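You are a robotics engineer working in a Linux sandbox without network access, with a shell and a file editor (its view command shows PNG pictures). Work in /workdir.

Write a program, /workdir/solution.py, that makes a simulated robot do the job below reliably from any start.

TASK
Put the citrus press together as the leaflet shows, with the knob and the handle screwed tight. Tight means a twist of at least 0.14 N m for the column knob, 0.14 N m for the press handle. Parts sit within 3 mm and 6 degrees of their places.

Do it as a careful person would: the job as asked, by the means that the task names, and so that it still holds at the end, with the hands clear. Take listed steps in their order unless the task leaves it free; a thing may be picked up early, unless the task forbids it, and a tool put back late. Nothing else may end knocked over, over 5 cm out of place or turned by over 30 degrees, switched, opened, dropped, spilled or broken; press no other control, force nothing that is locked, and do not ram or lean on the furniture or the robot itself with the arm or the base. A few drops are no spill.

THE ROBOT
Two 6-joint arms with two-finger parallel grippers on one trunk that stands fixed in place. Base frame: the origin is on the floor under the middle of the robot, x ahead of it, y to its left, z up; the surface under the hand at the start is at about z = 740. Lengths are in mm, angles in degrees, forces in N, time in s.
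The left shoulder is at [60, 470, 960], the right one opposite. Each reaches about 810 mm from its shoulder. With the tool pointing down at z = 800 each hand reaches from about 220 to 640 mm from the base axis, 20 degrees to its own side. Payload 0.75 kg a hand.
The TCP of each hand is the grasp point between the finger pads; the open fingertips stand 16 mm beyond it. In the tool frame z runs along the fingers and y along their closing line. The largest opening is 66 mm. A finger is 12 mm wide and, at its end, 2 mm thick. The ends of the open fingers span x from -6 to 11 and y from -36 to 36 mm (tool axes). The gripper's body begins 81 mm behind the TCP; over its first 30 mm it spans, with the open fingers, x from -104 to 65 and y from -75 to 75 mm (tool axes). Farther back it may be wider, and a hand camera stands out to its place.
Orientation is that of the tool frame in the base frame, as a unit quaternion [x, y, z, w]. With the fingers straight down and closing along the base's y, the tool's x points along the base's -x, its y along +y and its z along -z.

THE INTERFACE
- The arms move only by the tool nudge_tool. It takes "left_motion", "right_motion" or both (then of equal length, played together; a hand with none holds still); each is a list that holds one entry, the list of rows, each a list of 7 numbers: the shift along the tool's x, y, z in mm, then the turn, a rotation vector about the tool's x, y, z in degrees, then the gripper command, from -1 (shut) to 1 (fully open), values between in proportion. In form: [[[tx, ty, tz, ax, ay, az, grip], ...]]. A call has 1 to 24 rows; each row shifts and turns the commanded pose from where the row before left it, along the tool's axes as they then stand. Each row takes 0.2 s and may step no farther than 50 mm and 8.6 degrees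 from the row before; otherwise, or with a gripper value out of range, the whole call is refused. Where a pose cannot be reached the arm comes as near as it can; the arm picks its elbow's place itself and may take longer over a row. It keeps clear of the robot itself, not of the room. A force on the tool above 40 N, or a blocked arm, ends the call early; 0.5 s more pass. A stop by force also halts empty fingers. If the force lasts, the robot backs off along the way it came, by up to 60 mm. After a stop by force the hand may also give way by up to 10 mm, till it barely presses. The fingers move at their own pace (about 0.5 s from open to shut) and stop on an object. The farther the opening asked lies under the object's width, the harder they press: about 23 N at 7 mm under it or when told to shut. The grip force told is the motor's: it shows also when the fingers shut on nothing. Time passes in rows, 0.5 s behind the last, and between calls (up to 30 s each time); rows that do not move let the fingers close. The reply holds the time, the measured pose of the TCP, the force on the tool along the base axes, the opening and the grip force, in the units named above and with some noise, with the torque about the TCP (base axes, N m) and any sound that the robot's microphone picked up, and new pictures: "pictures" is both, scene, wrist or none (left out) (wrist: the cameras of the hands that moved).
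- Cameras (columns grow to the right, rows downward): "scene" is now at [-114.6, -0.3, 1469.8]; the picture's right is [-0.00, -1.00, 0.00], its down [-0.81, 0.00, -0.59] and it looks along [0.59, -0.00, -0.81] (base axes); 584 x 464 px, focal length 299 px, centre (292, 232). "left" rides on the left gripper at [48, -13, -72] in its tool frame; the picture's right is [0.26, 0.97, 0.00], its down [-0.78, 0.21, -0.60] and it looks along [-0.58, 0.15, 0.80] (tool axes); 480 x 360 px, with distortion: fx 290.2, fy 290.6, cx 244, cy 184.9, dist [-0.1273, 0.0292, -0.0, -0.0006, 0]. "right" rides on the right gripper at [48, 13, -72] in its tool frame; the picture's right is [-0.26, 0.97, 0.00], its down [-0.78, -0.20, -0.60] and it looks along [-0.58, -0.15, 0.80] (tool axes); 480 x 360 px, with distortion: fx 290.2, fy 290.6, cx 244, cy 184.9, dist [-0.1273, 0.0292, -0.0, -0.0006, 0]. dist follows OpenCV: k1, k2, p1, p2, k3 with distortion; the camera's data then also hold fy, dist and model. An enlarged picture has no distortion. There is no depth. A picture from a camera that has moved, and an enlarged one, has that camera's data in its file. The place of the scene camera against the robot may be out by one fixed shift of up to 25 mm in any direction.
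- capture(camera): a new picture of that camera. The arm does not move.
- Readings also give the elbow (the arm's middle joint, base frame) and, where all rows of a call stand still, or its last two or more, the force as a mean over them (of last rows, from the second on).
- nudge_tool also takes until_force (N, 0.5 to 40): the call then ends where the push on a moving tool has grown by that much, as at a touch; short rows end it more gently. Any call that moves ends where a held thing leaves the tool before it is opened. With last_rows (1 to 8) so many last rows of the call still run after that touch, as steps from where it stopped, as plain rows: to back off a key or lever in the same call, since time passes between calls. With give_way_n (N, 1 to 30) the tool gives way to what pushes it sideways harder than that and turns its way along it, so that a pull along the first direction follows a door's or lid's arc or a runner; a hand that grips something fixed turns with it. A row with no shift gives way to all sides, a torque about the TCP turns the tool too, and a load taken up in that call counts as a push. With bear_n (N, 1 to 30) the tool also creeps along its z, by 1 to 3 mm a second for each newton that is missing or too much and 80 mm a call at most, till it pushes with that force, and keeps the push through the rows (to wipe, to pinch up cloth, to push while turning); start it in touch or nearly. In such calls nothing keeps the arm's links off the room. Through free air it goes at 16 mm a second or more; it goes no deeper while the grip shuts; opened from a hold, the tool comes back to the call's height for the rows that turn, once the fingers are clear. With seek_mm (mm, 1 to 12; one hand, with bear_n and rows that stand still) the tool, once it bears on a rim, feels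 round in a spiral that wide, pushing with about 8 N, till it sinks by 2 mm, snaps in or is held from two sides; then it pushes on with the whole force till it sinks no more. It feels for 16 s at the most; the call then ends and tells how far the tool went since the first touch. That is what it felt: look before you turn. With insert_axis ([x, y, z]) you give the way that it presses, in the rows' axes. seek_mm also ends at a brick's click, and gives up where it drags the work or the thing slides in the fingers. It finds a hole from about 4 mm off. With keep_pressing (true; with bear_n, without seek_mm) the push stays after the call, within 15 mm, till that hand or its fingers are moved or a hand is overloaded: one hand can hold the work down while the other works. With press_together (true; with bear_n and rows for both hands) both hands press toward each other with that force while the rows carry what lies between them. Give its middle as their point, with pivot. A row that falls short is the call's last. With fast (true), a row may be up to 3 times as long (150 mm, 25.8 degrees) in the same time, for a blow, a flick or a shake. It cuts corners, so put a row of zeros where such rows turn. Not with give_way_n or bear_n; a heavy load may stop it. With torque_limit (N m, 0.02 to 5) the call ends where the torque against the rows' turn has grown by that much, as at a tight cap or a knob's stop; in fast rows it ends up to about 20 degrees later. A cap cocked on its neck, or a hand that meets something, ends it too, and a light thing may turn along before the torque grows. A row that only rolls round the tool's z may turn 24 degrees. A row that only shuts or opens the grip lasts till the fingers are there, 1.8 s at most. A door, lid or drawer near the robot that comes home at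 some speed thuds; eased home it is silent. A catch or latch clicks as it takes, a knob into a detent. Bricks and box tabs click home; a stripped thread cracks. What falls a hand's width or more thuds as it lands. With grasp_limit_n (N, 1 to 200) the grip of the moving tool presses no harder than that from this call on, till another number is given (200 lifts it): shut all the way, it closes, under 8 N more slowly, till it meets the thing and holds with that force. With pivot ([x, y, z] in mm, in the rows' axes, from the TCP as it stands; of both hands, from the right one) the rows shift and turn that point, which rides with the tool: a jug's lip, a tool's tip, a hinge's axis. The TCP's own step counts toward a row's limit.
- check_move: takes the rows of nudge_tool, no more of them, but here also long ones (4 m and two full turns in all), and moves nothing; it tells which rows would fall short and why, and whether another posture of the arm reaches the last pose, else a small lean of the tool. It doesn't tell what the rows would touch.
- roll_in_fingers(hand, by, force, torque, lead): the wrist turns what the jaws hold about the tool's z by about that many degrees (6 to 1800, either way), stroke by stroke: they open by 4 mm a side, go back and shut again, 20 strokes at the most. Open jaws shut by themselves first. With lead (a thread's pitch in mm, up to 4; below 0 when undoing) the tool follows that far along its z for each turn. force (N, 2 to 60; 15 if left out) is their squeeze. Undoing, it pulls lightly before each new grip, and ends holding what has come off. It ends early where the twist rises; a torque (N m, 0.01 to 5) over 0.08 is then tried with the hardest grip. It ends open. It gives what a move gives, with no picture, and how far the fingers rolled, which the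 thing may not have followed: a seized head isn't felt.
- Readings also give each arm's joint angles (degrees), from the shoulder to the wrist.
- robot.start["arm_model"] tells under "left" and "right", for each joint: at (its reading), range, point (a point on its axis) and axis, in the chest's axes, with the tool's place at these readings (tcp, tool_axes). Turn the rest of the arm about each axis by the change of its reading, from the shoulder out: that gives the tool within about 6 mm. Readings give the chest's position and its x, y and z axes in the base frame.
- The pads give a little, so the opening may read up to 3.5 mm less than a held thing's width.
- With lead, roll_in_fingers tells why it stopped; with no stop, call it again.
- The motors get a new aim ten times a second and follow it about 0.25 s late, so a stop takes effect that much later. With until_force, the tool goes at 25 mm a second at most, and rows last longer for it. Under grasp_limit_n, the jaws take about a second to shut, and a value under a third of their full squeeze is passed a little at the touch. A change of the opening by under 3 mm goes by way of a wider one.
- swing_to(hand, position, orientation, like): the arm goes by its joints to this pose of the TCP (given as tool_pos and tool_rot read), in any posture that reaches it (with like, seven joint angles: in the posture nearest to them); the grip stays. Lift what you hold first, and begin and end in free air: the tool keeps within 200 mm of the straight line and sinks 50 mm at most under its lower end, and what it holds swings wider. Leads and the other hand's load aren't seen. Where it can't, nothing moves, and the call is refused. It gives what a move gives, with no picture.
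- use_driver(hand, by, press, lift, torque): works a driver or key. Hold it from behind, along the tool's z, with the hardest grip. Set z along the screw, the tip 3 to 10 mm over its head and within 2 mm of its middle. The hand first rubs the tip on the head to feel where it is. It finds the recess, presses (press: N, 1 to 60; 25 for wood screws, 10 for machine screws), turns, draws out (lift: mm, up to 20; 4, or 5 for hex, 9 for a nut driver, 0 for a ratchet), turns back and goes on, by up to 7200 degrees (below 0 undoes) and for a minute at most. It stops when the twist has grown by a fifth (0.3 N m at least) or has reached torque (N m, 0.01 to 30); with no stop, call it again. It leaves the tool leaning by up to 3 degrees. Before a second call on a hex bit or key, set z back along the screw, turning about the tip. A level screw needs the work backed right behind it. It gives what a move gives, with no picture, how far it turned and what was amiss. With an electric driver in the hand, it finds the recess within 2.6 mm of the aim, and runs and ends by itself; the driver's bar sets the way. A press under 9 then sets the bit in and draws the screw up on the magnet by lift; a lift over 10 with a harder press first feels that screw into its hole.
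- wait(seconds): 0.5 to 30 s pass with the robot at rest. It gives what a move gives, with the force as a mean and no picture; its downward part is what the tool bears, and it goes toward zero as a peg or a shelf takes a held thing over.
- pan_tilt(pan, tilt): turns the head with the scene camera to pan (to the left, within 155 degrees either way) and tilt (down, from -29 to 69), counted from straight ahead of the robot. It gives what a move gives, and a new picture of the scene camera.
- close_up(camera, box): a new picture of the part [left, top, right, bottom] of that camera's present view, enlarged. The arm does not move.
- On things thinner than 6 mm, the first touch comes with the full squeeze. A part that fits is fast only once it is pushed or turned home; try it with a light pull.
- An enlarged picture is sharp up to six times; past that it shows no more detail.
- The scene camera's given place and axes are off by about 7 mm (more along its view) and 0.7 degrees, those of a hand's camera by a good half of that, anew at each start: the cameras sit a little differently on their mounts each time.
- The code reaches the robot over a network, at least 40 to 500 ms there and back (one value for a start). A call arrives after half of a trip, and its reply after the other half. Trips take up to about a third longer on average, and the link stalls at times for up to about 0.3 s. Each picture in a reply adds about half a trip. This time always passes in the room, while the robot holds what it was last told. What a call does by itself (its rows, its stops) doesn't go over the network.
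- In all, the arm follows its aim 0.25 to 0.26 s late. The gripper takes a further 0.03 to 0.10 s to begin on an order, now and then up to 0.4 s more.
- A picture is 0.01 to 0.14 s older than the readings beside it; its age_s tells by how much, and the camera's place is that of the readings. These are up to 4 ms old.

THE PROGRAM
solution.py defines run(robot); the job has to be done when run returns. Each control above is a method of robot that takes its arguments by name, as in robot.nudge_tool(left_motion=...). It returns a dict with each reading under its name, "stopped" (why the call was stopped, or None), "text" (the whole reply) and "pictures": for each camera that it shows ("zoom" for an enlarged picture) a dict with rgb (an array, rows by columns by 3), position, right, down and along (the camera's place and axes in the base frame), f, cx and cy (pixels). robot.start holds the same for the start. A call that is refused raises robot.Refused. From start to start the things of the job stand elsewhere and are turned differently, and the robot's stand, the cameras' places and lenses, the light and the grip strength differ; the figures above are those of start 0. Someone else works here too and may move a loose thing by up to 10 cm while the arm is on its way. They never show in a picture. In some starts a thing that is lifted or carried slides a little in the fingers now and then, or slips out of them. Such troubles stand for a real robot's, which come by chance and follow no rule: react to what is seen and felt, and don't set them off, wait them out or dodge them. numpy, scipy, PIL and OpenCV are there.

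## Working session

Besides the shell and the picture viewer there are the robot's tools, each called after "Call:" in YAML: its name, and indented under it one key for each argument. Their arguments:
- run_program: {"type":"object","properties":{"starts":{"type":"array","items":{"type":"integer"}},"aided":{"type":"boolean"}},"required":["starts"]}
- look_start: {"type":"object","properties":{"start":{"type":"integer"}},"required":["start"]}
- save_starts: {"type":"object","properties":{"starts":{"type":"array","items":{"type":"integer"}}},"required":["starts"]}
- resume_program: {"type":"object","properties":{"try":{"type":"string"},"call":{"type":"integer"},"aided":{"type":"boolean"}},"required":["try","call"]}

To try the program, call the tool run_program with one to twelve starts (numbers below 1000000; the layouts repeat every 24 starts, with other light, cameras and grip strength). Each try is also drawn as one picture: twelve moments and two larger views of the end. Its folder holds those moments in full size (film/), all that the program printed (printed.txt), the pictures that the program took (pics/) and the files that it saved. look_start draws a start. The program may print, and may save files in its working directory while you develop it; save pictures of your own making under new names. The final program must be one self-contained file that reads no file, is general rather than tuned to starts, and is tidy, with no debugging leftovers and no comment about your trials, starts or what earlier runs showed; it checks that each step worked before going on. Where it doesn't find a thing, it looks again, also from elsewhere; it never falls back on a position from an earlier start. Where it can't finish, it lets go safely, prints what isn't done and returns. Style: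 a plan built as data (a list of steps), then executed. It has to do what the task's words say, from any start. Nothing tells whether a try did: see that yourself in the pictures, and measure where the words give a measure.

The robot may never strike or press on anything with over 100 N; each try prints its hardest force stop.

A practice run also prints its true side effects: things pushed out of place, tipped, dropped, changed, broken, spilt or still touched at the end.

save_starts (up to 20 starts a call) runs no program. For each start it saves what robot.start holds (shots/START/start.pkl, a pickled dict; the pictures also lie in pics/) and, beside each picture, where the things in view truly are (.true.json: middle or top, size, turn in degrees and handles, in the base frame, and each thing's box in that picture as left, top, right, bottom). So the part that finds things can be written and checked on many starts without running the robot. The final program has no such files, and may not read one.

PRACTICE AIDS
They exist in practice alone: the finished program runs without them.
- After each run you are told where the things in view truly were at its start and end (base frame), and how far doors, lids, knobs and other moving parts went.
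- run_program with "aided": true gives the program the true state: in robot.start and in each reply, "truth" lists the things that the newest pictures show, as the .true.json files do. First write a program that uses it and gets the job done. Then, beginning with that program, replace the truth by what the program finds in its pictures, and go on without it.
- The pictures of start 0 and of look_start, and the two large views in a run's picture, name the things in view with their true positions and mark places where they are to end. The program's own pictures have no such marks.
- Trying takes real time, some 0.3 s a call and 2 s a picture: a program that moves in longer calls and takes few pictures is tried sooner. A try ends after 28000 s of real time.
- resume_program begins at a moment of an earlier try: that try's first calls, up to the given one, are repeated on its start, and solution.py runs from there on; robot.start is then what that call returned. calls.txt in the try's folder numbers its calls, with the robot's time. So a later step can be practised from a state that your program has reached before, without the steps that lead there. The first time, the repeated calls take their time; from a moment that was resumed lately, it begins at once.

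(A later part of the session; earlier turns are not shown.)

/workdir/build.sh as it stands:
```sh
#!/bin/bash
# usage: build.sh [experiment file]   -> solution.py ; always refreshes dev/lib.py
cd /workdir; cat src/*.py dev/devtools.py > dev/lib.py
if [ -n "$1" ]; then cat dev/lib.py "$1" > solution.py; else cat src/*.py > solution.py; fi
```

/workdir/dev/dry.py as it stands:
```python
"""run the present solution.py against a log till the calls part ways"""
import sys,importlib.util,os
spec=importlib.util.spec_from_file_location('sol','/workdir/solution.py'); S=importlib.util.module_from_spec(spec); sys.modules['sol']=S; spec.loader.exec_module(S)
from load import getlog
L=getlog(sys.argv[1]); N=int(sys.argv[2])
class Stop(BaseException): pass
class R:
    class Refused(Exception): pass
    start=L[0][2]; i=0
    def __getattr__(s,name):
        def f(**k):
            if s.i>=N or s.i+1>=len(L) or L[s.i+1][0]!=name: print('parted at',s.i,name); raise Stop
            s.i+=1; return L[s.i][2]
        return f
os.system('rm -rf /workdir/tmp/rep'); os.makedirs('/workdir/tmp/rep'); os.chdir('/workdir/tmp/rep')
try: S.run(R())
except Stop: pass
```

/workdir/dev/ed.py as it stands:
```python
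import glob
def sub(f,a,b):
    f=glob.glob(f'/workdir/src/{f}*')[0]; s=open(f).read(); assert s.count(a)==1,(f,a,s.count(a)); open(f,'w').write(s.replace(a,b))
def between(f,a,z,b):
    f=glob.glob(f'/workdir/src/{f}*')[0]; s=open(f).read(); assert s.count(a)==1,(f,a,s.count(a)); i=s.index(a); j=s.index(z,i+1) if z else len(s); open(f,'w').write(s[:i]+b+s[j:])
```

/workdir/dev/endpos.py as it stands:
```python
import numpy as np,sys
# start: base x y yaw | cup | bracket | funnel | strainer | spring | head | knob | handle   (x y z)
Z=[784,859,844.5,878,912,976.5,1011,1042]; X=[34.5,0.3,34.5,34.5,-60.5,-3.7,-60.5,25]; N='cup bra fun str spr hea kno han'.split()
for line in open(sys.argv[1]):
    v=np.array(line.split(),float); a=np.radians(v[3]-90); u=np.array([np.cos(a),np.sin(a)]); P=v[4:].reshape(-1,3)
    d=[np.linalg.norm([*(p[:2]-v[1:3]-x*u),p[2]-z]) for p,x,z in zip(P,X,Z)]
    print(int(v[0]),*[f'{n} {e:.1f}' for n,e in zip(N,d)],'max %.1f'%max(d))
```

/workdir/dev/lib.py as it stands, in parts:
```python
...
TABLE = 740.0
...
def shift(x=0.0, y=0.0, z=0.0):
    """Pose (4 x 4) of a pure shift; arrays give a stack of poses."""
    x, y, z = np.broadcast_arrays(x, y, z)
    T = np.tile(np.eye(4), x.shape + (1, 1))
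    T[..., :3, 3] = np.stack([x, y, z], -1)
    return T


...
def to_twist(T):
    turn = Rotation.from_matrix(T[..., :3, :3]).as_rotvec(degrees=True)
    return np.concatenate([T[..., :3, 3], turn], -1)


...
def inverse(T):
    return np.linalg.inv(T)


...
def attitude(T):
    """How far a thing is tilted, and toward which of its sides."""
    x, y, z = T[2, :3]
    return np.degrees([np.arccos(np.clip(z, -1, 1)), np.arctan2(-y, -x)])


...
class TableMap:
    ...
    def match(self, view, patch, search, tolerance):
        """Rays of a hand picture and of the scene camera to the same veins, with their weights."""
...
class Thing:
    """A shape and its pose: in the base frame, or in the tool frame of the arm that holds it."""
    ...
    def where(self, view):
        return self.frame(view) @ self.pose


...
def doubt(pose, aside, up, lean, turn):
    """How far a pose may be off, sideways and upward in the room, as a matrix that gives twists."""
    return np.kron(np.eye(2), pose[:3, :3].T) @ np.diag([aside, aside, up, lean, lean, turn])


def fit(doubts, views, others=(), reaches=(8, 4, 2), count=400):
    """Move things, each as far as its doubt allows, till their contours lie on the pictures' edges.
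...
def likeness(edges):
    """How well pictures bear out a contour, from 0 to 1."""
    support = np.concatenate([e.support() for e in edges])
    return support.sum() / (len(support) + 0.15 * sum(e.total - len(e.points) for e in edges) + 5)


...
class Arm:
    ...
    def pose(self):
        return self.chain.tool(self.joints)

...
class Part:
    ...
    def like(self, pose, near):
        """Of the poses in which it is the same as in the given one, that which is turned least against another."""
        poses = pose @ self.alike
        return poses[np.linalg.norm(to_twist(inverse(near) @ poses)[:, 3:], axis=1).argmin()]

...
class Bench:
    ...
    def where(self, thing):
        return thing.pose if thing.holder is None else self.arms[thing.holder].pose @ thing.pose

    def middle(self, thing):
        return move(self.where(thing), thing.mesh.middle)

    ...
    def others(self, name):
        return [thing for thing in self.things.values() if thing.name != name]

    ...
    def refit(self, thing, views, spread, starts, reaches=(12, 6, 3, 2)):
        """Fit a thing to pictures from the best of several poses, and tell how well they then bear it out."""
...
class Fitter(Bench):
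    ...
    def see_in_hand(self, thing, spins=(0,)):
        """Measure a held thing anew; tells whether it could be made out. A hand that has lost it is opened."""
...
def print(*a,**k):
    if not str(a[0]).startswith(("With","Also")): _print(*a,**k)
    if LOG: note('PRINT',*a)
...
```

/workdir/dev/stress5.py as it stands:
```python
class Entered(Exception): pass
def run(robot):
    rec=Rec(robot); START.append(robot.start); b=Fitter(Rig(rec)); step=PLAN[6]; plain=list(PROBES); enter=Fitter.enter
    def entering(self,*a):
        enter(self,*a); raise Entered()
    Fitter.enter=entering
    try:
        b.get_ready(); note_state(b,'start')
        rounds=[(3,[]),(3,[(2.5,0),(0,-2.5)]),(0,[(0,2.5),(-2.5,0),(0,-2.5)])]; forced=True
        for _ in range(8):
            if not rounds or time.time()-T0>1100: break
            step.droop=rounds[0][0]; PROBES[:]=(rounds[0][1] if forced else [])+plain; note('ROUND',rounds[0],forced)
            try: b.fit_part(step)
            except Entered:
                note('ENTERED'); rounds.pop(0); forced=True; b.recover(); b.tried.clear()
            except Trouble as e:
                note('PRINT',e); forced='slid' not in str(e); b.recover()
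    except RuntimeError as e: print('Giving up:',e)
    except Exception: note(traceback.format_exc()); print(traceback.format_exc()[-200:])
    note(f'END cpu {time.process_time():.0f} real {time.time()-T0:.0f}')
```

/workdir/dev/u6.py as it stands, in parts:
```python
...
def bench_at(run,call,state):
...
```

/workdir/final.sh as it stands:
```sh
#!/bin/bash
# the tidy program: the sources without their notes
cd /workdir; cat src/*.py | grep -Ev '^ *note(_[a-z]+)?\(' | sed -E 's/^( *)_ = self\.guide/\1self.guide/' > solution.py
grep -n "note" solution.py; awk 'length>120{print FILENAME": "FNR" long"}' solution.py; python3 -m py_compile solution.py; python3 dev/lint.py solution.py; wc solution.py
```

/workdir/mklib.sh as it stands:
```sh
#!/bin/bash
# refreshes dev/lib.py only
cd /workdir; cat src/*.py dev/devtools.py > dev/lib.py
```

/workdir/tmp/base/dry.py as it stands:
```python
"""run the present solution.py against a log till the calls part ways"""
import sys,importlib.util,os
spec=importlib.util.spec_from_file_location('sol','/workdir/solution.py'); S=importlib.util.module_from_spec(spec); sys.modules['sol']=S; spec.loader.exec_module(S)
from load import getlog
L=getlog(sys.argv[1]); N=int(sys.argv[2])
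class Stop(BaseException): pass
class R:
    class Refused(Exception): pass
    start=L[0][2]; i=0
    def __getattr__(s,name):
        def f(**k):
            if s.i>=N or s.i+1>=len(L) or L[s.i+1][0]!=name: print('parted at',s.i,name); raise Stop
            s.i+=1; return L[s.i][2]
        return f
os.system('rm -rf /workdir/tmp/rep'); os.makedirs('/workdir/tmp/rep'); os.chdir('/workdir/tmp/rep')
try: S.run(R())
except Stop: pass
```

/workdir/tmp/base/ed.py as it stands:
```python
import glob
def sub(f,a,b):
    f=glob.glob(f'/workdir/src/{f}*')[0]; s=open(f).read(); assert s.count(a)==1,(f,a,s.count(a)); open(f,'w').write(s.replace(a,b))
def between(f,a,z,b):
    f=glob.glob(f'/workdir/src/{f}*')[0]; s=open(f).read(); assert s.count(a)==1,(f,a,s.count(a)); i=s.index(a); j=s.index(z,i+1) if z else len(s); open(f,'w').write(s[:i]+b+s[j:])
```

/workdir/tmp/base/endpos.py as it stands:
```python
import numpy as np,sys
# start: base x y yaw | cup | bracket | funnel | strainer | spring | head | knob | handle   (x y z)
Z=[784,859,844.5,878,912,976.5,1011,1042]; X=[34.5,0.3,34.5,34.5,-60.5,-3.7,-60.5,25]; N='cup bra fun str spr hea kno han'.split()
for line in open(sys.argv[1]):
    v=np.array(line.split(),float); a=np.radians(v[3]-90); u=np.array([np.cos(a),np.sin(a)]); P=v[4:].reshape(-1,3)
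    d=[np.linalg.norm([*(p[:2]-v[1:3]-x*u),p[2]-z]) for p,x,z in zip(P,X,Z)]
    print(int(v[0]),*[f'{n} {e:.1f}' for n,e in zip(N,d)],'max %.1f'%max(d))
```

```bash
cd /workdir; cat > tmp/edit2.py <<'E'
import sys; sys.path.insert(0,'dev')
from ed import *
between('60','    def refit(self','        best = max(trials','''    def refit(self, thing, views, spread, starts, reaches=(12, 6, 3, 2)):
        """Fit a thing to pictures from the best of several poses, and tell how well they then bear it out.

        A held thing keeps the first pose unless another is plainly better, and shows in the first picture too.
        """
        trials = [Thing(thing.name, pose, thing.holder) for pose in starts]
        for trial in trials:
            edges = fit({trial: doubt(self.where(trial), *spread)}, views, self.others(thing.name), reaches)[trial]
            trial.score = likeness(edges)
            if thing.holder and trial is not trials[0]:
                trial.score = min(trial.score, 0.2 + likeness(edges[:1])) - 0.05
''')
E
python3 tmp/edit2.py; ./build.sh dev/stress5.py; sed -i "s#/workdir/tmp/rep#/workdir/tmp/rep'+sys.argv[1]+'#g" dev/dry.py; grep -n rep dev/dry.py; (python3 dev/dry.py 039_start37 140 & python3 dev/dry.py 039_start64 145; wait); for r in 039_start37 039_start64; do echo == $r; grep -E "refit|in hand|PRINT" tmp/rep$r/notes.txt | cut -c1-90,700-; done
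```

```text
15:os.system('rm -rf /workdir/tmp/rep'+sys.argv[1]+''); os.makedirs('/workdir/tmp/rep'+sys.argv[1]+''); os.chdir('/workdir/tmp/rep'+sys.argv[1]+'')
parted at 135 nudge_tool
parted at 138 nudge_tool
== 039_start37
110 209s refit head [71] like 71/67
119 224s refit head [62] like 51/46
130 240s refit head [46] like 16/54
130 240s refit head [46, 6, 17, 24, 7, 27, 24, 33, 34] like 15/51
130 240s in hand [ 0.52 -0.73 -2.01 -1.82 -0.31  1.26]
135 249s refit head [35] like 22/42
135 249s refit head [35, 4, 10, 13, 13, 21, 21, 19, 26] like 24/45
135 249s refit head [36, -1, -1, 1, 1, 0, 2, 2, 1, 5, 0, 1, -1, 1, 2, 3, 2, 3, 3, 3, 3, 1,
135 249s in hand [ 0.73  0.52  1.17 -0.17  1.65 -0.62]
== 039_start64
110 206s refit head [74] like 74/71
120 221s refit head [50] like 36/24
131 236s refit head [36] like 7/20
131 236s refit head [37, 9, 7, 10, 1, 24, 27, 31, 30] like 10/26
131 236s refit head [41, 1, 1, 0, -2, 1, 2, 2, 0, 2, 1, 0, 0, -1, 1, 3, 3, 1, 1, 3, -1, 0,
131 236s in hand [-1.3  -0.31  3.87 -0.1  -0.22  0.61]
138 257s refit head [28] like 17/34
138 257s refit head [29, 4, 2, 7, 2, 13, 14, 13, 17] like 16/35
138 257s refit head [29, 0, 0, -1, -2, -2, -2, -1, -2, -3, 1, 1, 0, 0, -2, -1, -2, -2, -2,
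```

```bash
cd /workdir; ./build.sh dev/stress4.py; (timeout 200 python3 dev/dry.py 038_start24 226 & (timeout 100 python3 dev/dry.py 036_start24 169; timeout 100 python3 dev/dry.py 036_start25 196); wait); for r in 038_start24 036_start24 036_start25; do echo == $r; grep -E "refit|in hand|PRINT|PLAN" tmp/rep$r/notes.txt | python3 -c "
import sys,re
for l in sys.stdin:
    m=re.match(r'(.*refit \w+) \[(.*)\] (like.*)',l)
    if m: s=[int(x) for x in m[2].split(',')]; print(m[1],len(s),s[0],max(s),m[3])
    else: print(l.strip()[:100])" | tail -9; done; cd dev; cat > p8.py <<'E'
from u6 import *
b,views,tr,poses=bench_at('036_start45',799,'knob_on'); side='right'; th=b.things['handle']; th.pose=inverse(poses[793][side])@shift(544,-360,TABLE); th.holder=side
b.rig.look=lambda *a: views[0]; b.close_up=lambda *a: views[1]; before=th.pose
print([v.side for v in views], b.see_in_hand(th), to_twist(th.pose@inverse(before)), b.middle(th), tr['handle']['centre'], tr['handle'].get('tilt'), attitude(b.where(th)))
E
python3 p8.py
```

```text
parted at 127 wait
parted at 226 nudge_tool
parted at 196 wait
== 038_start24
184 370s PLAN cup L30w57 0.3 [  48.59   49.21   71.71   31.92   68.84 -115.03]
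191 383s refit cup 1 11 11 like 5/4
191 383s PRINT With the cup: the cup is not where it was.
206 412s refit cup 1 77 77 like 66/80
208 418s PLAN cup L30w57 0.3 [41.59 47.44 75.93 29.62 70.86 56.38]
215 428s refit cup 1 74 74 like 70/73
225 445s refit cup 1 18 18 like 11/9
225 445s refit cup 9 19 70 like 50/54
225 445s in hand [-12.45  -0.38  20.85   2.39  10.9    2.14]
== 036_start24
110 240s refit sleeve 6 84 84 like 76/64
112 246s PLAN sleeve L66w36 0.2 [ 10.09  49.25  94.28 -77.66 -50.79  39.59]
120 260s refit sleeve 1 82 82 like 30/74
== 036_start25
168 292s refit sleeve 6 83 83 like 75/75
171 299s PLAN sleeve L72w36 1.0 [ 38.71  58.94  68.87  -4.48 -20.5    3.04]
179 312s refit sleeve 1 76 76 like 43/58
189 326s refit sleeve 1 64 64 like 47/56
189 326s in hand [-0.38  0.34 -0.46 -0.56  0.01 -0.08]
195 336s refit sleeve 1 23 23 like 13/9
195 336s refit sleeve 9 23 57 like 47/14
195 336s in hand [  2.96  -0.83  -4.09  -3.   -24.23   0.46]
195 336s PRINT With the sleeve: the hand has no room to put the sleeve down.
['right', None] True [ 32.22   1.23   5.77  -0.6  -25.73   0.69] [ 539.66 -359.39  814.31] [543.0, -359.0, 815.0] 26 [  25.86 -162.93]
```

```bash
cd /workdir; ./mklib.sh; ./final.sh | grep -v "unused local"; cp solution.py tmp/bak/solution_040.py; rm -rf tmp/bak/src_040; cp -r src tmp/bak/src_040; timeout 200 python3 dev/dry.py 038_start24 226; grep -nE "open\(|pickle|truth|import os|note\(" solution.py; df -h /workdir | tail -1
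```

```text
1153:        """The view with the arms' state noted and its camera's true pose."""
unused global finger
unused global run
  2238  13247 111018 solution.py
With the cup: the cup is not where it was.
parted at 226 nudge_tool
/dev/vda        252G   14G   68G  18% /
```

Call:
run_program:
  starts: [120,121,123,125,127,128,129,131,133,134,136,137]

```text
start 120: the program ran to its end; ended at 2185 s after 1136 calls; force stops 0; side effects: none; picture: runs/040_start120/film.png
truly, at the start (base frame, mm): press base middle [500.0, 18.0, 874.0], turned -81.0 degrees; juice cup middle [322.0, 28.0, 768.0], turned 64.0 degrees; spacer sleeve middle [571.0, 224.0, 785.0], turned -171.0 degrees; ring bracket middle [440.0, 262.0, 754.0], turned -110.0 degrees; juice funnel middle [410.0, -329.0, 764.0], turned -159.0 degrees; strainer cone middle [548.0, -146.0, 761.0], turned 117.0 degrees; coil spring middle [663.0, 152.0, 777.0], turned -63.0 degrees; press head middle [498.0, 421.0, 768.0], turned -90.0 degrees; column knob middle [449.0, -144.0, 754.0], turned -97.0 degrees; press handle middle [559.0, -395.0, 789.0], turned -16.0 degrees; drying ring middle [381.0, -229.0, 760.0], turned 90.0 degrees; peg board middle [548.0, -295.0, 751.0], turned -90.0 degrees
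truly, at the end (base frame, mm): press base middle [500.0, 18.0, 874.0], turned -82.0 degrees; juice cup middle [466.0, 14.0, 784.0], turned -175.0 degrees; ring bracket middle [500.0, 18.0, 859.0], turned -82.0 degrees; juice funnel middle [467.0, 12.0, 844.0], turned -52.0 degrees; strainer cone middle [466.0, 13.0, 878.0], turned -174.0 degrees; coil spring middle [561.0, 26.0, 912.0], turned -105.0 degrees; press head middle [504.0, 18.0, 977.0], turned -82.0 degrees; column knob middle [560.0, 26.0, 1011.0], turned -57.0 degrees; press handle middle [475.0, 14.0, 1042.0], turned 56.0 degrees; yellow bitters bottle middle [323.0, -860.0, 807.0], turned 6.0 degrees; blue glass cloth middle [308.0, 814.0, 755.0]
The press is put together.

start 121: the program ran to its end; ended at 2161 s after 1217 calls; force stops 0; side effects: none; picture: runs/040_start121/film.png
truly, at the start (base frame, mm): press base middle [451.0, -30.0, 874.0], turned -90.0 degrees; juice cup middle [317.0, -167.0, 768.0], turned -87.0 degrees; spacer sleeve middle [599.0, 35.0, 785.0], turned 58.0 degrees; ring bracket middle [567.0, 252.0, 754.0], turned 85.0 degrees; juice funnel middle [339.0, -311.0, 770.0], turned 85.0 degrees; strainer cone middle [479.0, -186.0, 761.0], turned 152.0 degrees; coil spring middle [292.0, 67.0, 777.0], turned 111.0 degrees; press head middle [381.0, 329.0, 768.0], turned 4.0 degrees; column knob middle [435.0, -388.0, 754.0], turned 109.0 degrees; press handle middle [543.0, -462.0, 789.0], turned 97.0 degrees; drying ring middle [339.0, -311.0, 760.0], turned 85.0 degrees; peg board middle [498.0, -345.0, 751.0], turned -90.0 degrees; leaflet middle [676.0, -323.0, 873.0], turned -89.0 degrees
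truly, at the end (base frame, mm): press base middle [453.0, -34.0, 874.0], turned -93.0 degrees; juice cup middle [419.0, -33.0, 784.0], turned 76.0 degrees; ring bracket middle [452.0, -34.0, 859.0], turned -93.0 degrees; juice funnel middle [419.0, -32.0, 844.0], turned -3.0 degrees; strainer cone middle [417.0, -31.0, 878.0], turned -154.0 degrees; coil spring middle [513.0, -37.0, 912.0], turned 130.0 degrees; press head middle [456.0, -34.0, 977.0], turned -93.0 degrees; column knob middle [513.0, -37.0, 1011.0], turned 122.0 degrees; press handle middle [427.0, -33.0, 1042.0], turned 65.0 degrees; blue glass cloth middle [258.0, 764.0, 755.0]; drying ring middle [339.0, -311.0, 760.0], turned 85.0 degrees
The press is put together.

start 123: the program ran to its end; ended at 2261 s after 1186 calls; force stops 0; side effects: none; picture: runs/040_start123/film.png
truly, at the start (base frame, mm): press base middle [451.0, 70.0, 874.0], turned -90.0 degrees; juice cup middle [330.0, -58.0, 768.0], turned -108.0 degrees; spacer sleeve middle [316.0, 116.0, 785.0], turned -78.0 degrees; ring bracket middle [428.0, 267.0, 754.0], turned 47.0 degrees; juice funnel middle [332.0, -280.0, 764.0], turned -172.0 degrees; strainer cone middle [478.0, -100.0, 761.0], turned 152.0 degrees; coil spring middle [593.0, 213.0, 777.0], turned 42.0 degrees; press head middle [446.0, 427.0, 768.0], turned -92.0 degrees; column knob middle [455.0, -369.0, 754.0], turned -147.0 degrees; press handle middle [532.0, -344.0, 789.0], turned 85.0 degrees; drying ring middle [353.0, -180.0, 760.0], turned 90.0 degrees; peg board middle [498.0, -245.0, 751.0], turned -90.0 degrees; leaflet middle [671.0, -223.0, 873.0], turned -87.0 degrees
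truly, at the end (base frame, mm): press base middle [451.0, 71.0, 874.0], turned -89.0 degrees; juice cup middle [418.0, 72.0, 784.0], turned -93.0 degrees; ring bracket middle [451.0, 71.0, 859.0], turned -89.0 degrees; juice funnel middle [417.0, 71.0, 844.0], turned -12.0 degrees; strainer cone middle [417.0, 71.0, 878.0], turned -115.0 degrees; coil spring middle [512.0, 71.0, 912.0], turned 47.0 degrees; press head middle [454.0, 71.0, 977.0], turned -89.0 degrees; column knob middle [512.0, 72.0, 1011.0], turned -128.0 degrees; press handle middle [426.0, 70.0, 1042.0], turned 146.0 degrees; yellow bitters bottle middle [273.0, -810.0, 807.0], turned 6.0 degrees; green bitters bottle middle [363.0, -810.0, 807.0], turned -6.0 degrees
The press is put together.

start 125: the program ran to its end; ended at 2206 s after 1258 calls; force stops 0; side effects: none; picture: runs/040_start125/film.png
truly, at the start (base frame, mm): press base middle [451.0, 120.0, 874.0], turned -90.0 degrees; juice cup middle [659.0, 193.0, 768.0], turned 166.0 degrees; spacer sleeve middle [298.0, 144.0, 785.0], turned 119.0 degrees; ring bracket middle [378.0, 360.0, 754.0], turned -131.0 degrees; juice funnel middle [334.0, -78.0, 770.0], turned 102.0 degrees; strainer cone middle [549.0, 277.0, 761.0], turned -166.0 degrees; coil spring middle [559.0, 438.0, 777.0], turned 108.0 degrees; press head middle [455.0, 535.0, 768.0], turned -81.0 degrees; column knob middle [464.0, -47.0, 754.0], turned -42.0 degrees; press handle middle [335.0, 14.0, 789.0], turned -76.0 degrees; drying ring middle [334.0, -78.0, 760.0], turned 102.0 degrees; peg board middle [495.0, -142.0, 751.0], turned -99.0 degrees; leaflet middle [654.0, -181.0, 873.0], turned -89.0 degrees
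truly, at the end (base frame, mm): press base middle [450.0, 120.0, 874.0], turned -90.0 degrees; juice cup middle [415.0, 120.0, 784.0], turned -160.0 degrees; ring bracket middle [450.0, 120.0, 859.0], turned -90.0 degrees; juice funnel middle [417.0, 120.0, 844.0], turned -156.0 degrees; strainer cone middle [416.0, 120.0, 878.0], turned 0.0 degrees; coil spring middle [511.0, 120.0, 912.0], turned -177.0 degrees; press head middle [454.0, 120.0, 977.0], turned -90.0 degrees; column knob middle [511.0, 120.0, 1011.0], turned 153.0 degrees; press handle middle [425.0, 119.0, 1043.0], turned -91.0 degrees; yellow bitters bottle middle [273.0, -760.0, 807.0], turned 6.0 degrees; green bitters bottle middle [363.0, -760.0, 807.0], turned -6.0 degrees; red bitters bottle middle [273.0, -845.0, 807.0], turned -20.0 degrees; purple bitters bottle middle [363.0, -845.0, 807.0], turned 20.0 degrees
With the head: the head seems to have slid in the fingers.
The press is put together.

start 127: the program ran to its end; ended at 2092 s after 1119 calls; force stops 0; side effects: none; picture: runs/040_start127/film.png
truly, at the start (base frame, mm): press base middle [435.0, 66.0, 874.0], turned -93.0 degrees; juice cup middle [352.0, -84.0, 768.0], turned -161.0 degrees; spacer sleeve middle [427.0, -47.0, 785.0], turned 102.0 degrees; ring bracket middle [411.0, 270.0, 754.0], turned -7.0 degrees; juice funnel middle [350.0, -196.0, 770.0], turned 95.0 degrees; strainer cone middle [359.0, -331.0, 761.0], turned 3.0 degrees; coil spring middle [532.0, 233.0, 777.0], turned -177.0 degrees; press head middle [475.0, 482.0, 768.0], turned 169.0 degrees; column knob middle [498.0, -86.0, 754.0], turned -172.0 degrees; press handle middle [548.0, -303.0, 789.0], turned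 146.0 degrees; drying ring middle [350.0, -196.0, 760.0], turned 95.0 degrees; peg board middle [513.0, -264.0, 751.0], turned -106.0 degrees
truly, at the end (base frame, mm): press base middle [435.0, 66.0, 874.0], turned -93.0 degrees; juice cup middle [401.0, 68.0, 784.0], turned -52.0 degrees; ring bracket middle [435.0, 66.0, 859.0], turned -93.0 degrees; juice funnel middle [401.0, 68.0, 844.0], turned -9.0 degrees; strainer cone middle [401.0, 68.0, 878.0], turned -104.0 degrees; coil spring middle [496.0, 62.0, 912.0], turned 115.0 degrees; press head middle [439.0, 66.0, 976.0], turned -93.0 degrees; column knob middle [496.0, 63.0, 1011.0], turned -111.0 degrees; press handle middle [410.0, 67.0, 1042.0], turned 156.0 degrees; yellow bitters bottle middle [273.0, -810.0, 807.0], turned 6.0 degrees; green bitters bottle middle [363.0, -810.0, 807.0], turned -6.0 degrees
The press is put together.

start 128: the program ran to its end; ended at 2309 s after 1100 calls; force stops 0; side effects: none; picture: runs/040_start128/film.png
truly, at the start (base frame, mm): press base middle [418.0, 47.0, 874.0], turned -81.0 degrees; juice cup middle [342.0, 235.0, 768.0], turned 16.0 degrees; spacer sleeve middle [685.0, 293.0, 785.0], turned 73.0 degrees; ring bracket middle [406.0, 351.0, 754.0], turned -93.0 degrees; juice funnel middle [364.0, -159.0, 770.0], turned 82.0 degrees; strainer cone middle [481.0, -101.0, 761.0], turned 92.0 degrees; coil spring middle [548.0, 197.0, 777.0], turned 117.0 degrees; press head middle [469.0, 508.0, 768.0], turned -107.0 degrees; column knob middle [542.0, -359.0, 754.0], turned -47.0 degrees; press handle middle [486.0, -242.0, 801.0], turned -133.0 degrees; drying ring middle [364.0, -159.0, 760.0], turned 82.0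 degrees; peg board middle [512.0, -250.0, 751.0], turned -94.0 degrees; leaflet middle [684.0, -176.0, 873.0], turned -90.0 degrees
truly, at the end (base frame, mm): press base middle [418.0, 47.0, 874.0], turned -81.0 degrees; juice cup middle [385.0, 43.0, 784.0], turned 25.0 degrees; ring bracket middle [418.0, 47.0, 859.0], turned -81.0 degrees; juice funnel middle [384.0, 42.0, 844.0], turned -28.0 degrees; strainer cone middle [385.0, 42.0, 878.0], turned 145.0 degrees; coil spring middle [478.0, 57.0, 912.0], turned 134.0 degrees; press head middle [422.0, 48.0, 977.0], turned -81.0 degrees; column knob middle [478.0, 57.0, 1011.0], turned -23.0 degrees; press handle middle [393.0, 43.0, 1042.0], turned 160.0 degrees; yellow bitters bottle middle [273.0, -810.0, 807.0], turned 6.0 degrees; green bitters bottle middle [363.0, -810.0, 807.0], turned -6.0 degrees
The press is put together.

start 129: the program ran to its end; ended at 1096 s after 564 calls; force stops 0; side effects: none; picture: runs/040_start129/film.png
truly, at the start (base frame, mm): press base middle [451.0, 120.0, 874.0], turned -90.0 degrees; juice cup middle [298.0, 41.0, 768.0], turned -66.0 degrees; spacer sleeve middle [564.0, 240.0, 785.0], turned 105.0 degrees; ring bracket middle [379.0, 298.0, 754.0], turned 116.0 degrees; juice funnel middle [388.0, -159.0, 770.0], turned 77.0 degrees; strainer cone middle [466.0, -31.0, 761.0], turned 78.0 degrees; coil spring middle [599.0, 307.0, 777.0], turned -36.0 degrees; press head middle [431.0, 479.0, 768.0], turned -63.0 degrees; column knob middle [528.0, -316.0, 754.0], turned 129.0 degrees; press handle middle [546.0, -164.0, 789.0], turned -170.0 degrees; drying ring middle [388.0, -159.0, 760.0], turned 77.0 degrees; peg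 board middle [498.0, -175.0, 751.0], turned -89.0 degrees; leaflet middle [681.0, -149.0, 873.0], turned -89.0 degrees
truly, at the end (base frame, mm): press base middle [451.0, 120.0, 874.0], turned -90.0 degrees; juice cup middle [298.0, 41.0, 768.0], turned -66.0 degrees; spacer sleeve middle [564.0, 240.0, 785.0], turned 105.0 degrees; ring bracket middle [379.0, 298.0, 754.0], turned 116.0 degrees; juice funnel middle [388.0, -159.0, 770.0], turned 77.0 degrees; strainer cone middle [466.0, -31.0, 761.0], turned 78.0 degrees; coil spring middle [599.0, 307.0, 777.0], turned -36.0 degrees; press head middle [431.0, 479.0, 768.0], turned -63.0 degrees; column knob middle [528.0, -316.0, 754.0], turned 129.0 degrees; press handle middle [546.0, -164.0, 789.0], turned -170.0 degrees; yellow bitters bottle middle [273.0, -760.0, 807.0], turned 6.0 degrees; green bitters bottle middle [363.0, -760.0, 807.0], turned -6.0 degrees; red bitters bottle middle [273.0, -845.0, 807.0], turned -20.0 degrees; purple bitters bottle middle [363.0, -845.0, 807.0], turned 20.0 degrees
The base or the table top could not be made out.
The base or the table top could not be made out.
The base or the table top could not be made out.
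Not done: sleeve, cup, bracket, funnel, strainer, spring, head, knob, handle.

start 131: the program ran to its end; ended at 2049 s after 1154 calls; force stops 0; side effects: none; picture: runs/040_start131/film.png
truly, at the start (base frame, mm): press base middle [451.0, 70.0, 874.0], turned -90.0 degrees; juice cup middle [377.0, -55.0, 768.0], turned -3.0 degrees; spacer sleeve middle [306.0, 56.0, 785.0], turned -87.0 degrees; ring bracket middle [447.0, 295.0, 754.0], turned -146.0 degrees; juice funnel middle [375.0, -278.0, 766.0], turned -13.0 degrees; strainer cone middle [485.0, -110.0, 761.0], turned 111.0 degrees; coil spring middle [635.0, 249.0, 777.0], turned 14.0 degrees; press head middle [389.0, 498.0, 768.0], turned -30.0 degrees; column knob middle [555.0, -215.0, 755.0], turned 73.0 degrees; press handle middle [503.0, -346.0, 789.0], turned 135.0 degrees; drying ring middle [353.0, -180.0, 760.0], turned 90.0 degrees; peg board middle [498.0, -245.0, 751.0], turned -90.0 degrees; leaflet middle [688.0, -173.0, 873.0], turned -90.0 degrees
truly, at the end (base frame, mm): press base middle [450.0, 70.0, 874.0], turned -90.0 degrees; juice cup middle [416.0, 71.0, 784.0], turned -16.0 degrees; ring bracket middle [450.0, 70.0, 859.0], turned -90.0 degrees; juice funnel middle [416.0, 70.0, 844.0], turned -121.0 degrees; strainer cone middle [415.0, 70.0, 878.0], turned 158.0 degrees; coil spring middle [511.0, 69.0, 912.0], turned -76.0 degrees; press head middle [454.0, 70.0, 977.0], turned -90.0 degrees; column knob middle [511.0, 70.0, 1011.0], turned 145.0 degrees; press handle middle [425.0, 70.0, 1042.0], turned -169.0 degrees; yellow bitters bottle middle [273.0, -810.0, 807.0], turned 6.0 degrees; green bitters bottle middle [363.0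, -810.0, 807.0], turned -6.0 degrees
The press is put together.

start 133: the program ran to its end; ended at 2360 s after 1260 calls; force stops 0; side effects: none; picture: runs/040_start133/film.png
truly, at the start (base frame, mm): press base middle [431.0, 16.0, 874.0], turned -90.0 degrees; juice cup middle [458.0, 150.0, 768.0], turned 27.0 degrees; spacer sleeve middle [296.0, -104.0, 785.0], turned -179.0 degrees; ring bracket middle [593.0, 298.0, 754.0], turned 177.0 degrees; juice funnel middle [350.0, -378.0, 766.0], turned 90.0 degrees; strainer cone middle [488.0, -126.0, 761.0], turned 89.0 degrees; coil spring middle [593.0, 173.0, 777.0], turned 148.0 degrees; press head middle [395.0, 342.0, 768.0], turned 6.0 degrees; column knob middle [554.0, -214.0, 755.0], turned -87.0 degrees; press handle middle [472.0, -392.0, 789.0], turned 62.0 degrees; drying ring middle [353.0, -230.0, 760.0], turned 90.0 degrees; peg board middle [505.0, -272.0, 751.0], turned -86.0 degrees; leaflet middle [677.0, -240.0, 873.0], turned -90.0 degrees
truly, at the end (base frame, mm): press base middle [431.0, 17.0, 874.0], turned -90.0 degrees; juice cup middle [397.0, 17.0, 784.0], turned 0.0 degrees; ring bracket middle [431.0, 17.0, 859.0], turned -90.0 degrees; juice funnel middle [397.0, 17.0, 844.0], turned -90.0 degrees; strainer cone middle [395.0, 17.0, 878.0], turned 166.0 degrees; coil spring middle [492.0, 16.0, 912.0], turned 140.0 degrees; press head middle [435.0, 17.0, 977.0], turned -90.0 degrees; column knob middle [492.0, 17.0, 1011.0], turned -12.0 degrees; press handle middle [406.0, 16.0, 1042.0], turned 6.0 degrees; yellow bitters bottle middle [273.0, -860.0, 807.0], turned 6.0 degrees; blue glass cloth middle [258.0, 814.0, 755.0]; green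 bitters bottle middle [363.0, -860.0, 807.0], turned -6.0 degrees
The press is put together.

start 134: the program ran to its end; ended at 2241 s after 1207 calls; force stops 0; side effects: none; picture: runs/040_start134/film.png
truly, at the start (base frame, mm): press base middle [432.0, 133.0, 874.0], turned -91.0 degrees; juice cup middle [361.0, -3.0, 768.0], turned -116.0 degrees; spacer sleeve middle [443.0, 460.0, 785.0], turned -60.0 degrees; ring bracket middle [455.0, 305.0, 754.0], turned -88.0 degrees; juice funnel middle [323.0, -230.0, 766.0], turned -99.0 degrees; strainer cone middle [479.0, -17.0, 761.0], turned -161.0 degrees; coil spring middle [633.0, 93.0, 777.0], turned -31.0 degrees; press head middle [655.0, 244.0, 768.0], turned 120.0 degrees; column knob middle [414.0, -253.0, 754.0], turned 3.0 degrees; press handle middle [444.0, -263.0, 752.0], turned -169.0 degrees; drying ring middle [353.0, -130.0, 760.0], turned 90.0 degrees; peg board middle [501.0, -195.0, 751.0], turned -85.0 degrees; leaflet middle [676.0, -174.0, 873.0], turned -87.0 degrees
truly, at the end (base frame, mm): press base middle [433.0, 134.0, 874.0], turned -91.0 degrees; juice cup middle [398.0, 134.0, 784.0], turned -103.0 degrees; ring bracket middle [432.0, 134.0, 859.0], turned -91.0 degrees; juice funnel middle [398.0, 134.0, 844.0], turned 178.0 degrees; strainer cone middle [398.0, 132.0, 878.0], turned -132.0 degrees; coil spring middle [493.0, 134.0, 912.0], turned 43.0 degrees; press head middle [436.0, 134.0, 977.0], turned -91.0 degrees; column knob middle [493.0, 133.0, 1011.0], turned 132.0 degrees; press handle middle [407.0, 134.0, 1042.0], turned 14.0 degrees; yellow bitters bottle middle [273.0, -760.0, 807.0], turned 6.0 degrees; green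 bitters bottle middle [363.0, -760.0, 807.0], turned -6.0 degrees; red bitters bottle middle [273.0, -845.0, 807.0], turned -20.0 degrees; purple bitters bottle middle [363.0, -845.0, 807.0], turned 20.0 degrees
The press is put together.

start 136: the program ran to its end; ended at 3156 s after 1711 calls; force stops 0; side effects: none; picture: runs/040_start136/film.png
truly, at the start (base frame, mm): press base middle [551.0, 20.0, 874.0], turned -90.0 degrees; juice cup middle [488.0, -111.0, 768.0], turned -10.0 degrees; spacer sleeve middle [408.0, -100.0, 785.0], turned 5.0 degrees; ring bracket middle [521.0, 261.0, 754.0], turned -87.0 degrees; juice funnel middle [469.0, -358.0, 766.0], turned 23.0 degrees; strainer cone middle [601.0, -130.0, 761.0], turned 77.0 degrees; coil spring middle [403.0, 89.0, 777.0], turned -156.0 degrees; press head middle [490.0, 430.0, 768.0], turned -70.0 degrees; column knob middle [624.0, -330.0, 766.0], turned -47.0 degrees; press handle middle [634.0, -412.0, 789.0], turned -77.0 degrees; drying ring middle [453.0, -230.0, 760.0], turned 90.0 degrees; peg board middle [601.0, -293.0, 751.0], turned -95.0 degrees
truly, at the end (base frame, mm): press base middle [550.0, 20.0, 874.0], turned -92.0 degrees; juice cup middle [516.0, 21.0, 784.0], turned -53.0 degrees; ring bracket middle [550.0, 20.0, 859.0], turned -92.0 degrees; juice funnel middle [516.0, 21.0, 844.0], turned -53.0 degrees; strainer cone middle [516.0, 21.0, 878.0], turned 67.0 degrees; coil spring middle [611.0, 17.0, 912.0], turned -162.0 degrees; press head middle [553.0, 20.0, 977.0], turned -92.0 degrees; column knob middle [610.0, 18.0, 1011.0], turned 0.0 degrees; press handle middle [524.0, 20.0, 1042.0], turned -5.0 degrees; blue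 glass cloth middle [358.0, 814.0, 755.0]; yellow bitters bottle middle [373.0, -860.0, 807.0], turned 6.0 degrees
The press is put together.

start 137: the program ran to its end; ended at 3709 s after 1722 calls; force stops 0; side effects: none; picture: runs/040_start137/film.png
truly, at the start (base frame, mm): press base middle [562.0, 14.0, 874.0], turned -94.0 degrees; juice cup middle [558.0, 137.0, 768.0], turned -92.0 degrees; spacer sleeve middle [490.0, 230.0, 785.0], turned -177.0 degrees; ring bracket middle [669.0, 223.0, 754.0], turned 175.0 degrees; juice funnel middle [425.0, -131.0, 764.0], turned 35.0 degrees; strainer cone middle [561.0, -156.0, 761.0], turned 178.0 degrees; coil spring middle [402.0, 104.0, 777.0], turned -112.0 degrees; press head middle [429.0, 424.0, 768.0], turned 122.0 degrees; column knob middle [552.0, -373.0, 754.0], turned 17.0 degrees; press handle middle [604.0, -393.0, 789.0], turned -20.0 degrees; drying ring middle [453.0, -230.0, 760.0], turned 90.0 degrees; peg board middle [598.0, -295.0, 751.0], turned -90.0 degrees
truly, at the end (base frame, mm): press base middle [563.0, 9.0, 874.0], turned -98.0 degrees; juice cup middle [530.0, 14.0, 784.0], turned -32.0 degrees; ring bracket middle [563.0, 9.0, 859.0], turned -98.0 degrees; juice funnel middle [530.0, 13.0, 844.0], turned -28.0 degrees; strainer cone middle [530.0, 14.0, 878.0], turned -99.0 degrees; coil spring middle [623.0, 0.0, 912.0], turned -120.0 degrees; press head middle [567.0, 9.0, 977.0], turned -98.0 degrees; column knob middle [623.0, 1.0, 1011.0], turned 33.0 degrees; press handle middle [538.0, 13.0, 1042.0], turned 45.0 degrees; blue glass cloth middle [358.0, 814.0, 755.0]; yellow bitters bottle middle [373.0, -860.0, 807.0], turned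 6.0 degrees
The press is put together.
```

```bash
cd /workdir; ls runs/040_start129; ls runs/040_start129/pics | head -20; ls runs/040_start129/pics | wc -l; head -30 runs/040_start129/calls.txt | cut -c1-100; cat src/20_view.py
cat > tmp/e040.txt <<'E'
120 500 18 -82 466 14 784 500 18 859 467 12 844 466 13 878 561 26 912 504 18 977 560 26 1011 475 14 1042
121 453 -34 -93 419 -33 784 452 -34 859 419 -32 844 417 -31 878 513 -37 912 456 -34 977 513 -37 1011 427 -33 1042
123 451 71 -89 418 72 784 451 71 859 417 71 844 417 71 878 512 71 912 454 71 977 512 72 1011 426 70 1042
125 450 120 -90 415 120 784 450 120 859 417 120 844 416 120 878 511 120 912 454 120 977 511 120 1011 425 119 1043
127 435 66 -93 401 68 784 435 66 859 401 68 844 401 68 878 496 62 912 439 66 976 496 63 1011 410 67 1042
128 418 47 -81 385 43 784 418 47 859 384 42 844 385 42 878 478 57 912 422 48 977 478 57 1011 393 43 1042
131 450 70 -90 416 71 784 450 70 859 416 70 844 415 70 878 511 69 912 454 70 977 511 70 1011 425 70 1042
133 431 17 -90 397 17 784 431 17 859 397 17 844 395 17 878 492 16 912 435 17 977 492 17 1011 406 16 1042
134 433 134 -91 398 134 784 432 134 859 398 134 844 398 132 878 493 134 912 436 134 977 493 133 1011 407 134 1042
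136 550 20 -92 516 21 784 550 20 859 516 21 844 516 21 878 611 17 912 553 20 977 610 18 1011 524 20 1042
137 563 9 -98 530 14 784 563 9 859 530 13 844 530 14 878 623 0 912 567 9 977 623 1 1011 538 13 1042
E
python3 dev/endpos.py tmp/e040.txt
```

```text
calls.txt
film
film.png
pics
printed.txt
solution.py
000_left.json
000_left.png
000_right.json
000_right.png
000_scene.json
000_scene.png
003_scene.json
003_scene.png
005_scene.json
005_scene.png
006_zoom.json
006_zoom.png
007_zoom.json
007_zoom.png
008_zoom.json
008_zoom.png
013_left.json
013_left.png
018_left.json
018_left.png
252
1 1.9 s swing_to
2 4.3 s swing_to
3 5.5 s pan_tilt
4 6.8 s wait
5 6.9 s capture
6 7.1 s close_up
7 7.3 s close_up
8 7.5 s close_up
9 12.4 s nudge_tool
10 13.3 s swing_to
11 14.4 s wait
12 14.6 s capture
13 19.6 s nudge_tool
14 20.5 s swing_to
15 21.6 s wait
16 21.8 s capture
17 25.2 s nudge_tool
18 26.2 s swing_to
19 27.3 s wait
20 27.5 s capture
21 31.3 s nudge_tool
22 32.1 s swing_to
23 33.3 s wait
24 33.4 s capture
25 37.6 s nudge_tool
26 38.5 s swing_to
27 39.6 s wait
28 39.7 s capture
29 43.7 s nudge_tool
30 44.5 s swing_to
# ---------------------------------------------------------------- pictures

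class View:
    """One picture with its lens and the pose of its camera."""

    def __init__(self, picture):
        self.rgb = picture["rgb"]
        self.size = np.array(self.rgb.shape[1::-1])
        self.told = from_axes([picture[k] for k in ("right", "down", "along")], picture["position"])
        self.pose = self.told
        self.focal = np.array([picture["f"], picture.get("fy", picture["f"])])
        self.centre = np.array([picture["cx"], picture["cy"]]) - 0.5
        self.dist = np.array(picture.get("dist", np.zeros(5)), float)
        self.side = None        # the hand that carries the camera, if any
        self.hands = {}         # side -> (joint readings, finger gap) when it was taken
        self.frames = {}        # side -> poses of the elbow, the wrist and the tool then

    @property
    def eye(self):
        return self.pose[:3, 3]

    @cached_property
    def light(self):
        """The picture with its gamma undone, so that a blurred edge stays in its place."""
        return blur((self.rgb / 255.0) ** 2.2, 0.7)

    @cached_property
    def slopes(self):
        """Slopes of the brightness to the right and downward, for each colour."""
        return [cv2.Sobel(self.light, -1, *order, scale=1 / 8) for order in ((1, 0), (0, 1))]

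    def pixels(self, local):
        """Pixels of points given in the camera's own axes."""
        depth = np.maximum(local[..., 2], 1e-3)
        x, y = local[..., 0] / depth, local[..., 1] / depth
        if self.dist.any():
            k1, k2, p1, p2, _ = self.dist
            r2 = np.minimum(x * x + y * y, 2.0)
            gain = 1 + k1 * r2 + k2 * r2 * r2 + 2 * (p1 * y + p2 * x)
            x, y = gain * x + p2 * r2, gain * y + p1 * r2
        return np.stack([x, y], -1) * self.focal + self.centre

    def project(self, points):
        return self.pixels((np.asarray(points, float) - self.eye) @ self.pose[:3, :3])

    def inside(self, pixels, border=2):
        within = (pixels >= border) & (pixels < self.size - 1 - border)
        return within[..., 0] & within[..., 1]

    def sample(self, image, pixels):
        pixels = np.asarray(pixels, np.float32)
        return cv2.remap(image, pixels[..., 0], pixels[..., 1], cv2.INTER_LINEAR,
                         borderMode=cv2.BORDER_REPLICATE)

    def on_level(self, pixel, z):
        """The point at height z that an undistorted picture shows at this pixel."""
        return meet_level(self.pose, np.append((pixel - self.centre) / self.focal, 1), z)


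def meet_level(camera, rays, z):
    """Where rays, given in a camera's axes, meet the level z."""
    d = rays @ camera[:3, :3].T
    return camera[:3, 3] + d * (z - camera[2, 3]) / d[..., 2:]


def log_colour(rgb):
    return np.log(rgb.astype(np.float32) + 6)


def chroma(colour):
    return colour[..., :2] - colour[..., 1:]


def blur(image, sigma):
    return cv2.GaussianBlur(np.asarray(image, np.float32), (0, 0), sigma)


# ---------------------------------------------------------------- calibration

WORK_AREA = ((190, 790), (-600, 690))       # x and y range that the arms can serve


class TableMap:
    """The veins of the table top as the scene camera sees them, laid out flat."""

    def __init__(self, views, step):
        self.step, self.camera = step, views[0].pose
        x, y = np.meshgrid(*[np.arange(*span, step) for span in WORK_AREA], indexing="ij")
        self.grid = np.stack([x, y, np.full(x.shape, TABLE)], -1)
        colour, seen = np.zeros(self.grid.shape, np.float32), np.zeros(x.shape, bool)
        for view in views:
            flat, shown = self.flatten(view)
            both = shown & seen
            if both.any():
                flat += np.median(colour[both] - flat[both], axis=0)
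            colour[shown & ~seen] = flat[shown & ~seen]
            seen |= shown
        self.veins, self.bare = self.find_veins(colour, seen, seen)

    def flatten(self, view):
        local = (self.grid - view.eye) @ view.pose[:3, :3]
        pixels = view.pixels(local)
        shown = view.inside(pixels) & (local[..., 2] > 30)
        if view.side:
            shown &= np.linalg.norm(local, axis=-1) < min(600, 3.5 * (view.eye[2] - TABLE))
        return view.sample(blur(log_colour(view.rgb), self.step / 3), pixels), shown

    def find_veins(self, colour, shown, likely):
        """Fine contrast of the cells that have the table's colour, and which cells those are."""
        light = colour.mean(-1)
        top = colour[likely & (light >= np.percentile(light[likely], 55))]
        top = np.median(top, axis=0)
        bare = shown & (np.abs(chroma(colour - top)).max(-1) < 0.12) & (light > top.mean() - 0.6)
        bare = cv2.erode(bare.astype(np.uint8), np.ones((int(8 / self.step),) * 2)).astype(np.float32)
        fine, broad = (blur(light * bare, s / self.step) / (blur(bare, s / self.step) + 1e-6)
                       for s in (self.step, 7.5))
        return np.clip((fine - broad) * bare, -0.08, 0.08), bare

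    def match(self, view, patch, search, tolerance):
        """Rays of a hand picture and of the scene camera to the same veins, with their weights."""
        colour, shown = self.flatten(view)
        likely = shown & (self.bare > 0)
        if likely.sum() < 400:
            return None
        veins, bare = self.find_veins(colour, shown, likely)
        half, reach = int(patch / 2 / self.step), int(search / self.step)
        marks, masks = (sliding_window_view(image, (2 * half + 1,) * 2)[::half, ::half] for image in (veins, bare))
        rich = (masks.mean((2, 3)) > 0.6) & (marks.std((2, 3)) > 0.004)
        if rich.sum() < 10:
            return None
        marks, masks = marks[rich][:, ::-1, ::-1], masks[rich][:, ::-1, ::-1]
        near = sliding_window_view(np.pad(self.veins, reach), (2 * (half + reach) + 1,) * 2)[::half, ::half][rich]
        power = fftconvolve(near * near, masks, "valid", (1, 2)).clip(0) + 1e-3
        likes = fftconvolve(near, marks, "valid", (1, 2)) / np.sqrt(power * (marks ** 2).sum((1, 2), keepdims=True))
        found = []
        for like, here in zip(likes, self.grid[tuple(half * (np.argwhere(rich).T + 1))]):
            a, b = np.unravel_index(like.argmax(), like.shape)
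            if like[a, b] < 0.6 or min(a, b) == 0 or max(a, b) == 2 * reach:
                continue
            w = like[a - 1:a + 2, b - 1:b + 2]
            mixed = (w[0, 2] + w[2, 0] - w[0, 0] - w[2, 2]) / 4
            sharp = np.array([[2 * w[1, 1] - w[0, 1] - w[2, 1], mixed], [mixed, 2 * w[1, 1] - w[1, 0] - w[1, 2]]])
            if np.linalg.eigvalsh(sharp)[0] > 0.01:
                peak = np.linalg.solve(sharp, [w[2, 1] - w[0, 1], w[1, 2] - w[1, 0]]) / 2 + [a, b] - reach
                weight = np.linalg.cholesky(sharp / (1.1 - like[a, b])).T / self.step
                found.append((here, here + [*peak * self.step, 0], weight))
        if len(found) < 10:
            return None
        here, there, weight = map(np.array, zip(*found))
        _, agree = cv2.findHomography(here[:, :2], there[:, :2], cv2.RANSAC, tolerance)
        agree = agree.ravel() > 0
        if agree.sum() < 10:
            return None
        return move(inverse(view.pose), here[agree]), move(inverse(self.camera), there[agree]), weight[agree]


def robust_step(residuals, x, spread, scale):
    """Solve the linearised problem, with outliers weighted down and x held to zero by its spread."""
    r = residuals(x)
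    J = np.array([residuals(x + d) - r for d in 0.01 * np.eye(len(x))]) / 0.01
    prior, step = np.diag((0.5 / spread) ** 2), np.zeros(len(x))
    for width in np.geomspace(8 * scale, scale, 10):
        weighted = J / (1 + ((r + step @ J) / width) ** 2)
        step = -np.linalg.solve(weighted @ J.T + prior, weighted @ r + prior @ x)
    return x + step


class Calibration:
    """Errors of the scene camera's pose and, for each arm, of its joint readings, its camera and its foot."""

    SPREAD = np.array([20] * 3 + [1] * 3 + 2 * ([2.5] * 6 + [3.5, 3.5, 6] + [0.4] * 3 + [3, 3, 1.5] + [0.3] * 2))

    def __init__(self, start):
        self.told_chains, self.told_mounts = {}, {}
        for side in SIDES:
            model = start["arm_model"][side]
            self.told_chains[side] = Chain(model, start["chest position"])
            tool = from_axes(model["tool_axes"], model["tcp"] + np.round(start["chest position"]))
            self.told_mounts[side] = inverse(tool) @ View(start["pictures"][side]).told
        self.assume(np.zeros(len(self.SPREAD)))

    def assume(self, errors):
        self.errors, self.scene = errors, from_twist(errors[:6])
        self.offsets, self.mounts, self.chains = {}, {}, {}
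        for side, own in zip(SIDES, errors[6:].reshape(2, -1)):
            self.offsets[side] = own[:6]
            self.mounts[side] = self.told_mounts[side] @ from_twist(own[6:12])
            self.chains[side] = copy.copy(self.told_chains[side])
            self.chains[side].root = self.told_chains[side].root @ from_twist([*own[12:], 0])

    def camera(self, view):
        if view.side is None:
            return view.told @ self.scene
        return self.chains[view.side].tool(view.hands[view.side][0] + self.offsets[view.side]) @ self.mounts[view.side]

    def place(self, view):
        """Note in a view where its camera and the arms truly were."""
        view.pose = self.camera(view)
        view.frames = {side: self.chains[side].frames(view.hands[side][0] + self.offsets[side]) for side in SIDES}
        return view

    def adjust(self, scene, looks):
        """Make the hand pictures agree with the scene pictures on where the veins lie."""
        for step, patch, search, tolerance in ((3, 66, 75, 7), (1.5, 42, 12, 3), (1.5, 36, 5, 1.5)):
            for view in scene + looks:
                self.place(view)
            table = TableMap(scene, step)
            pairs = [(view, table.match(view, patch, search, tolerance)) for view in looks]
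            pairs = [(view, rays) for view, rays in pairs if rays]

            def gaps(view, rays):
                here = meet_level(self.camera(view), rays[0], TABLE)
                there = meet_level(self.camera(scene[0]), rays[1], TABLE)
                return np.einsum("nij,nj->ni", rays[2], (here - there)[:, :2])

            def residuals(errors):
                self.assume(errors)
                return np.concatenate([gaps(*pair).ravel() for pair in pairs])

            for scale in (2.0, 0.5, 0.25) if pairs else ():
                self.assume(robust_step(residuals, self.errors, self.SPREAD, scale))
        for view in scene + looks:
            self.place(view)
        good = [view.side for view, rays in pairs if np.median(np.abs(gaps(view, rays))) < 0.3]
        return {side: good.count(side) for side in SIDES}


120 cup 0.8 bra 0.3 fun 1.7 str 0.3 spr 1.2 hea 0.8 kno 0.4 han 0.6 max 1.7
121 cup 0.9 bra 0.7 fun 0.7 str 2.0 spr 0.4 hea 0.9 kno 0.4 han 1.1 max 2.0
123 cup 2.2 bra 0.3 fun 0.9 str 0.8 spr 1.2 hea 0.9 kno 0.5 han 0.6 max 2.2
125 cup 0.5 bra 0.3 fun 1.6 str 0.5 spr 0.5 hea 0.6 kno 0.5 han 1.4 max 1.6
127 cup 0.5 bra 0.3 fun 0.7 str 0.5 spr 1.0 hea 0.6 kno 0.6 han 0.3 max 1.0
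128 cup 1.8 bra 0.3 fun 0.6 str 1.1 spr 0.6 hea 0.7 kno 0.6 han 0.3 max 1.8
131 cup 1.1 bra 0.3 fun 0.7 str 0.5 spr 1.1 hea 0.6 kno 0.5 han 0.0 max 1.1
133 cup 0.5 bra 0.3 fun 0.7 str 1.5 spr 1.1 hea 0.6 kno 0.5 han 1.0 max 1.5
134 cup 0.8 bra 0.7 fun 0.9 str 2.7 spr 1.2 hea 0.9 kno 0.5 han 1.1 max 2.7
136 cup 0.5 bra 0.3 fun 0.7 str 0.5 spr 1.0 hea 0.9 kno 0.5 han 1.3 max 1.3
137 cup 1.2 bra 0.3 fun 1.5 str 1.2 spr 0.6 hea 0.8 kno 0.4 han 0.6 max 1.5
```

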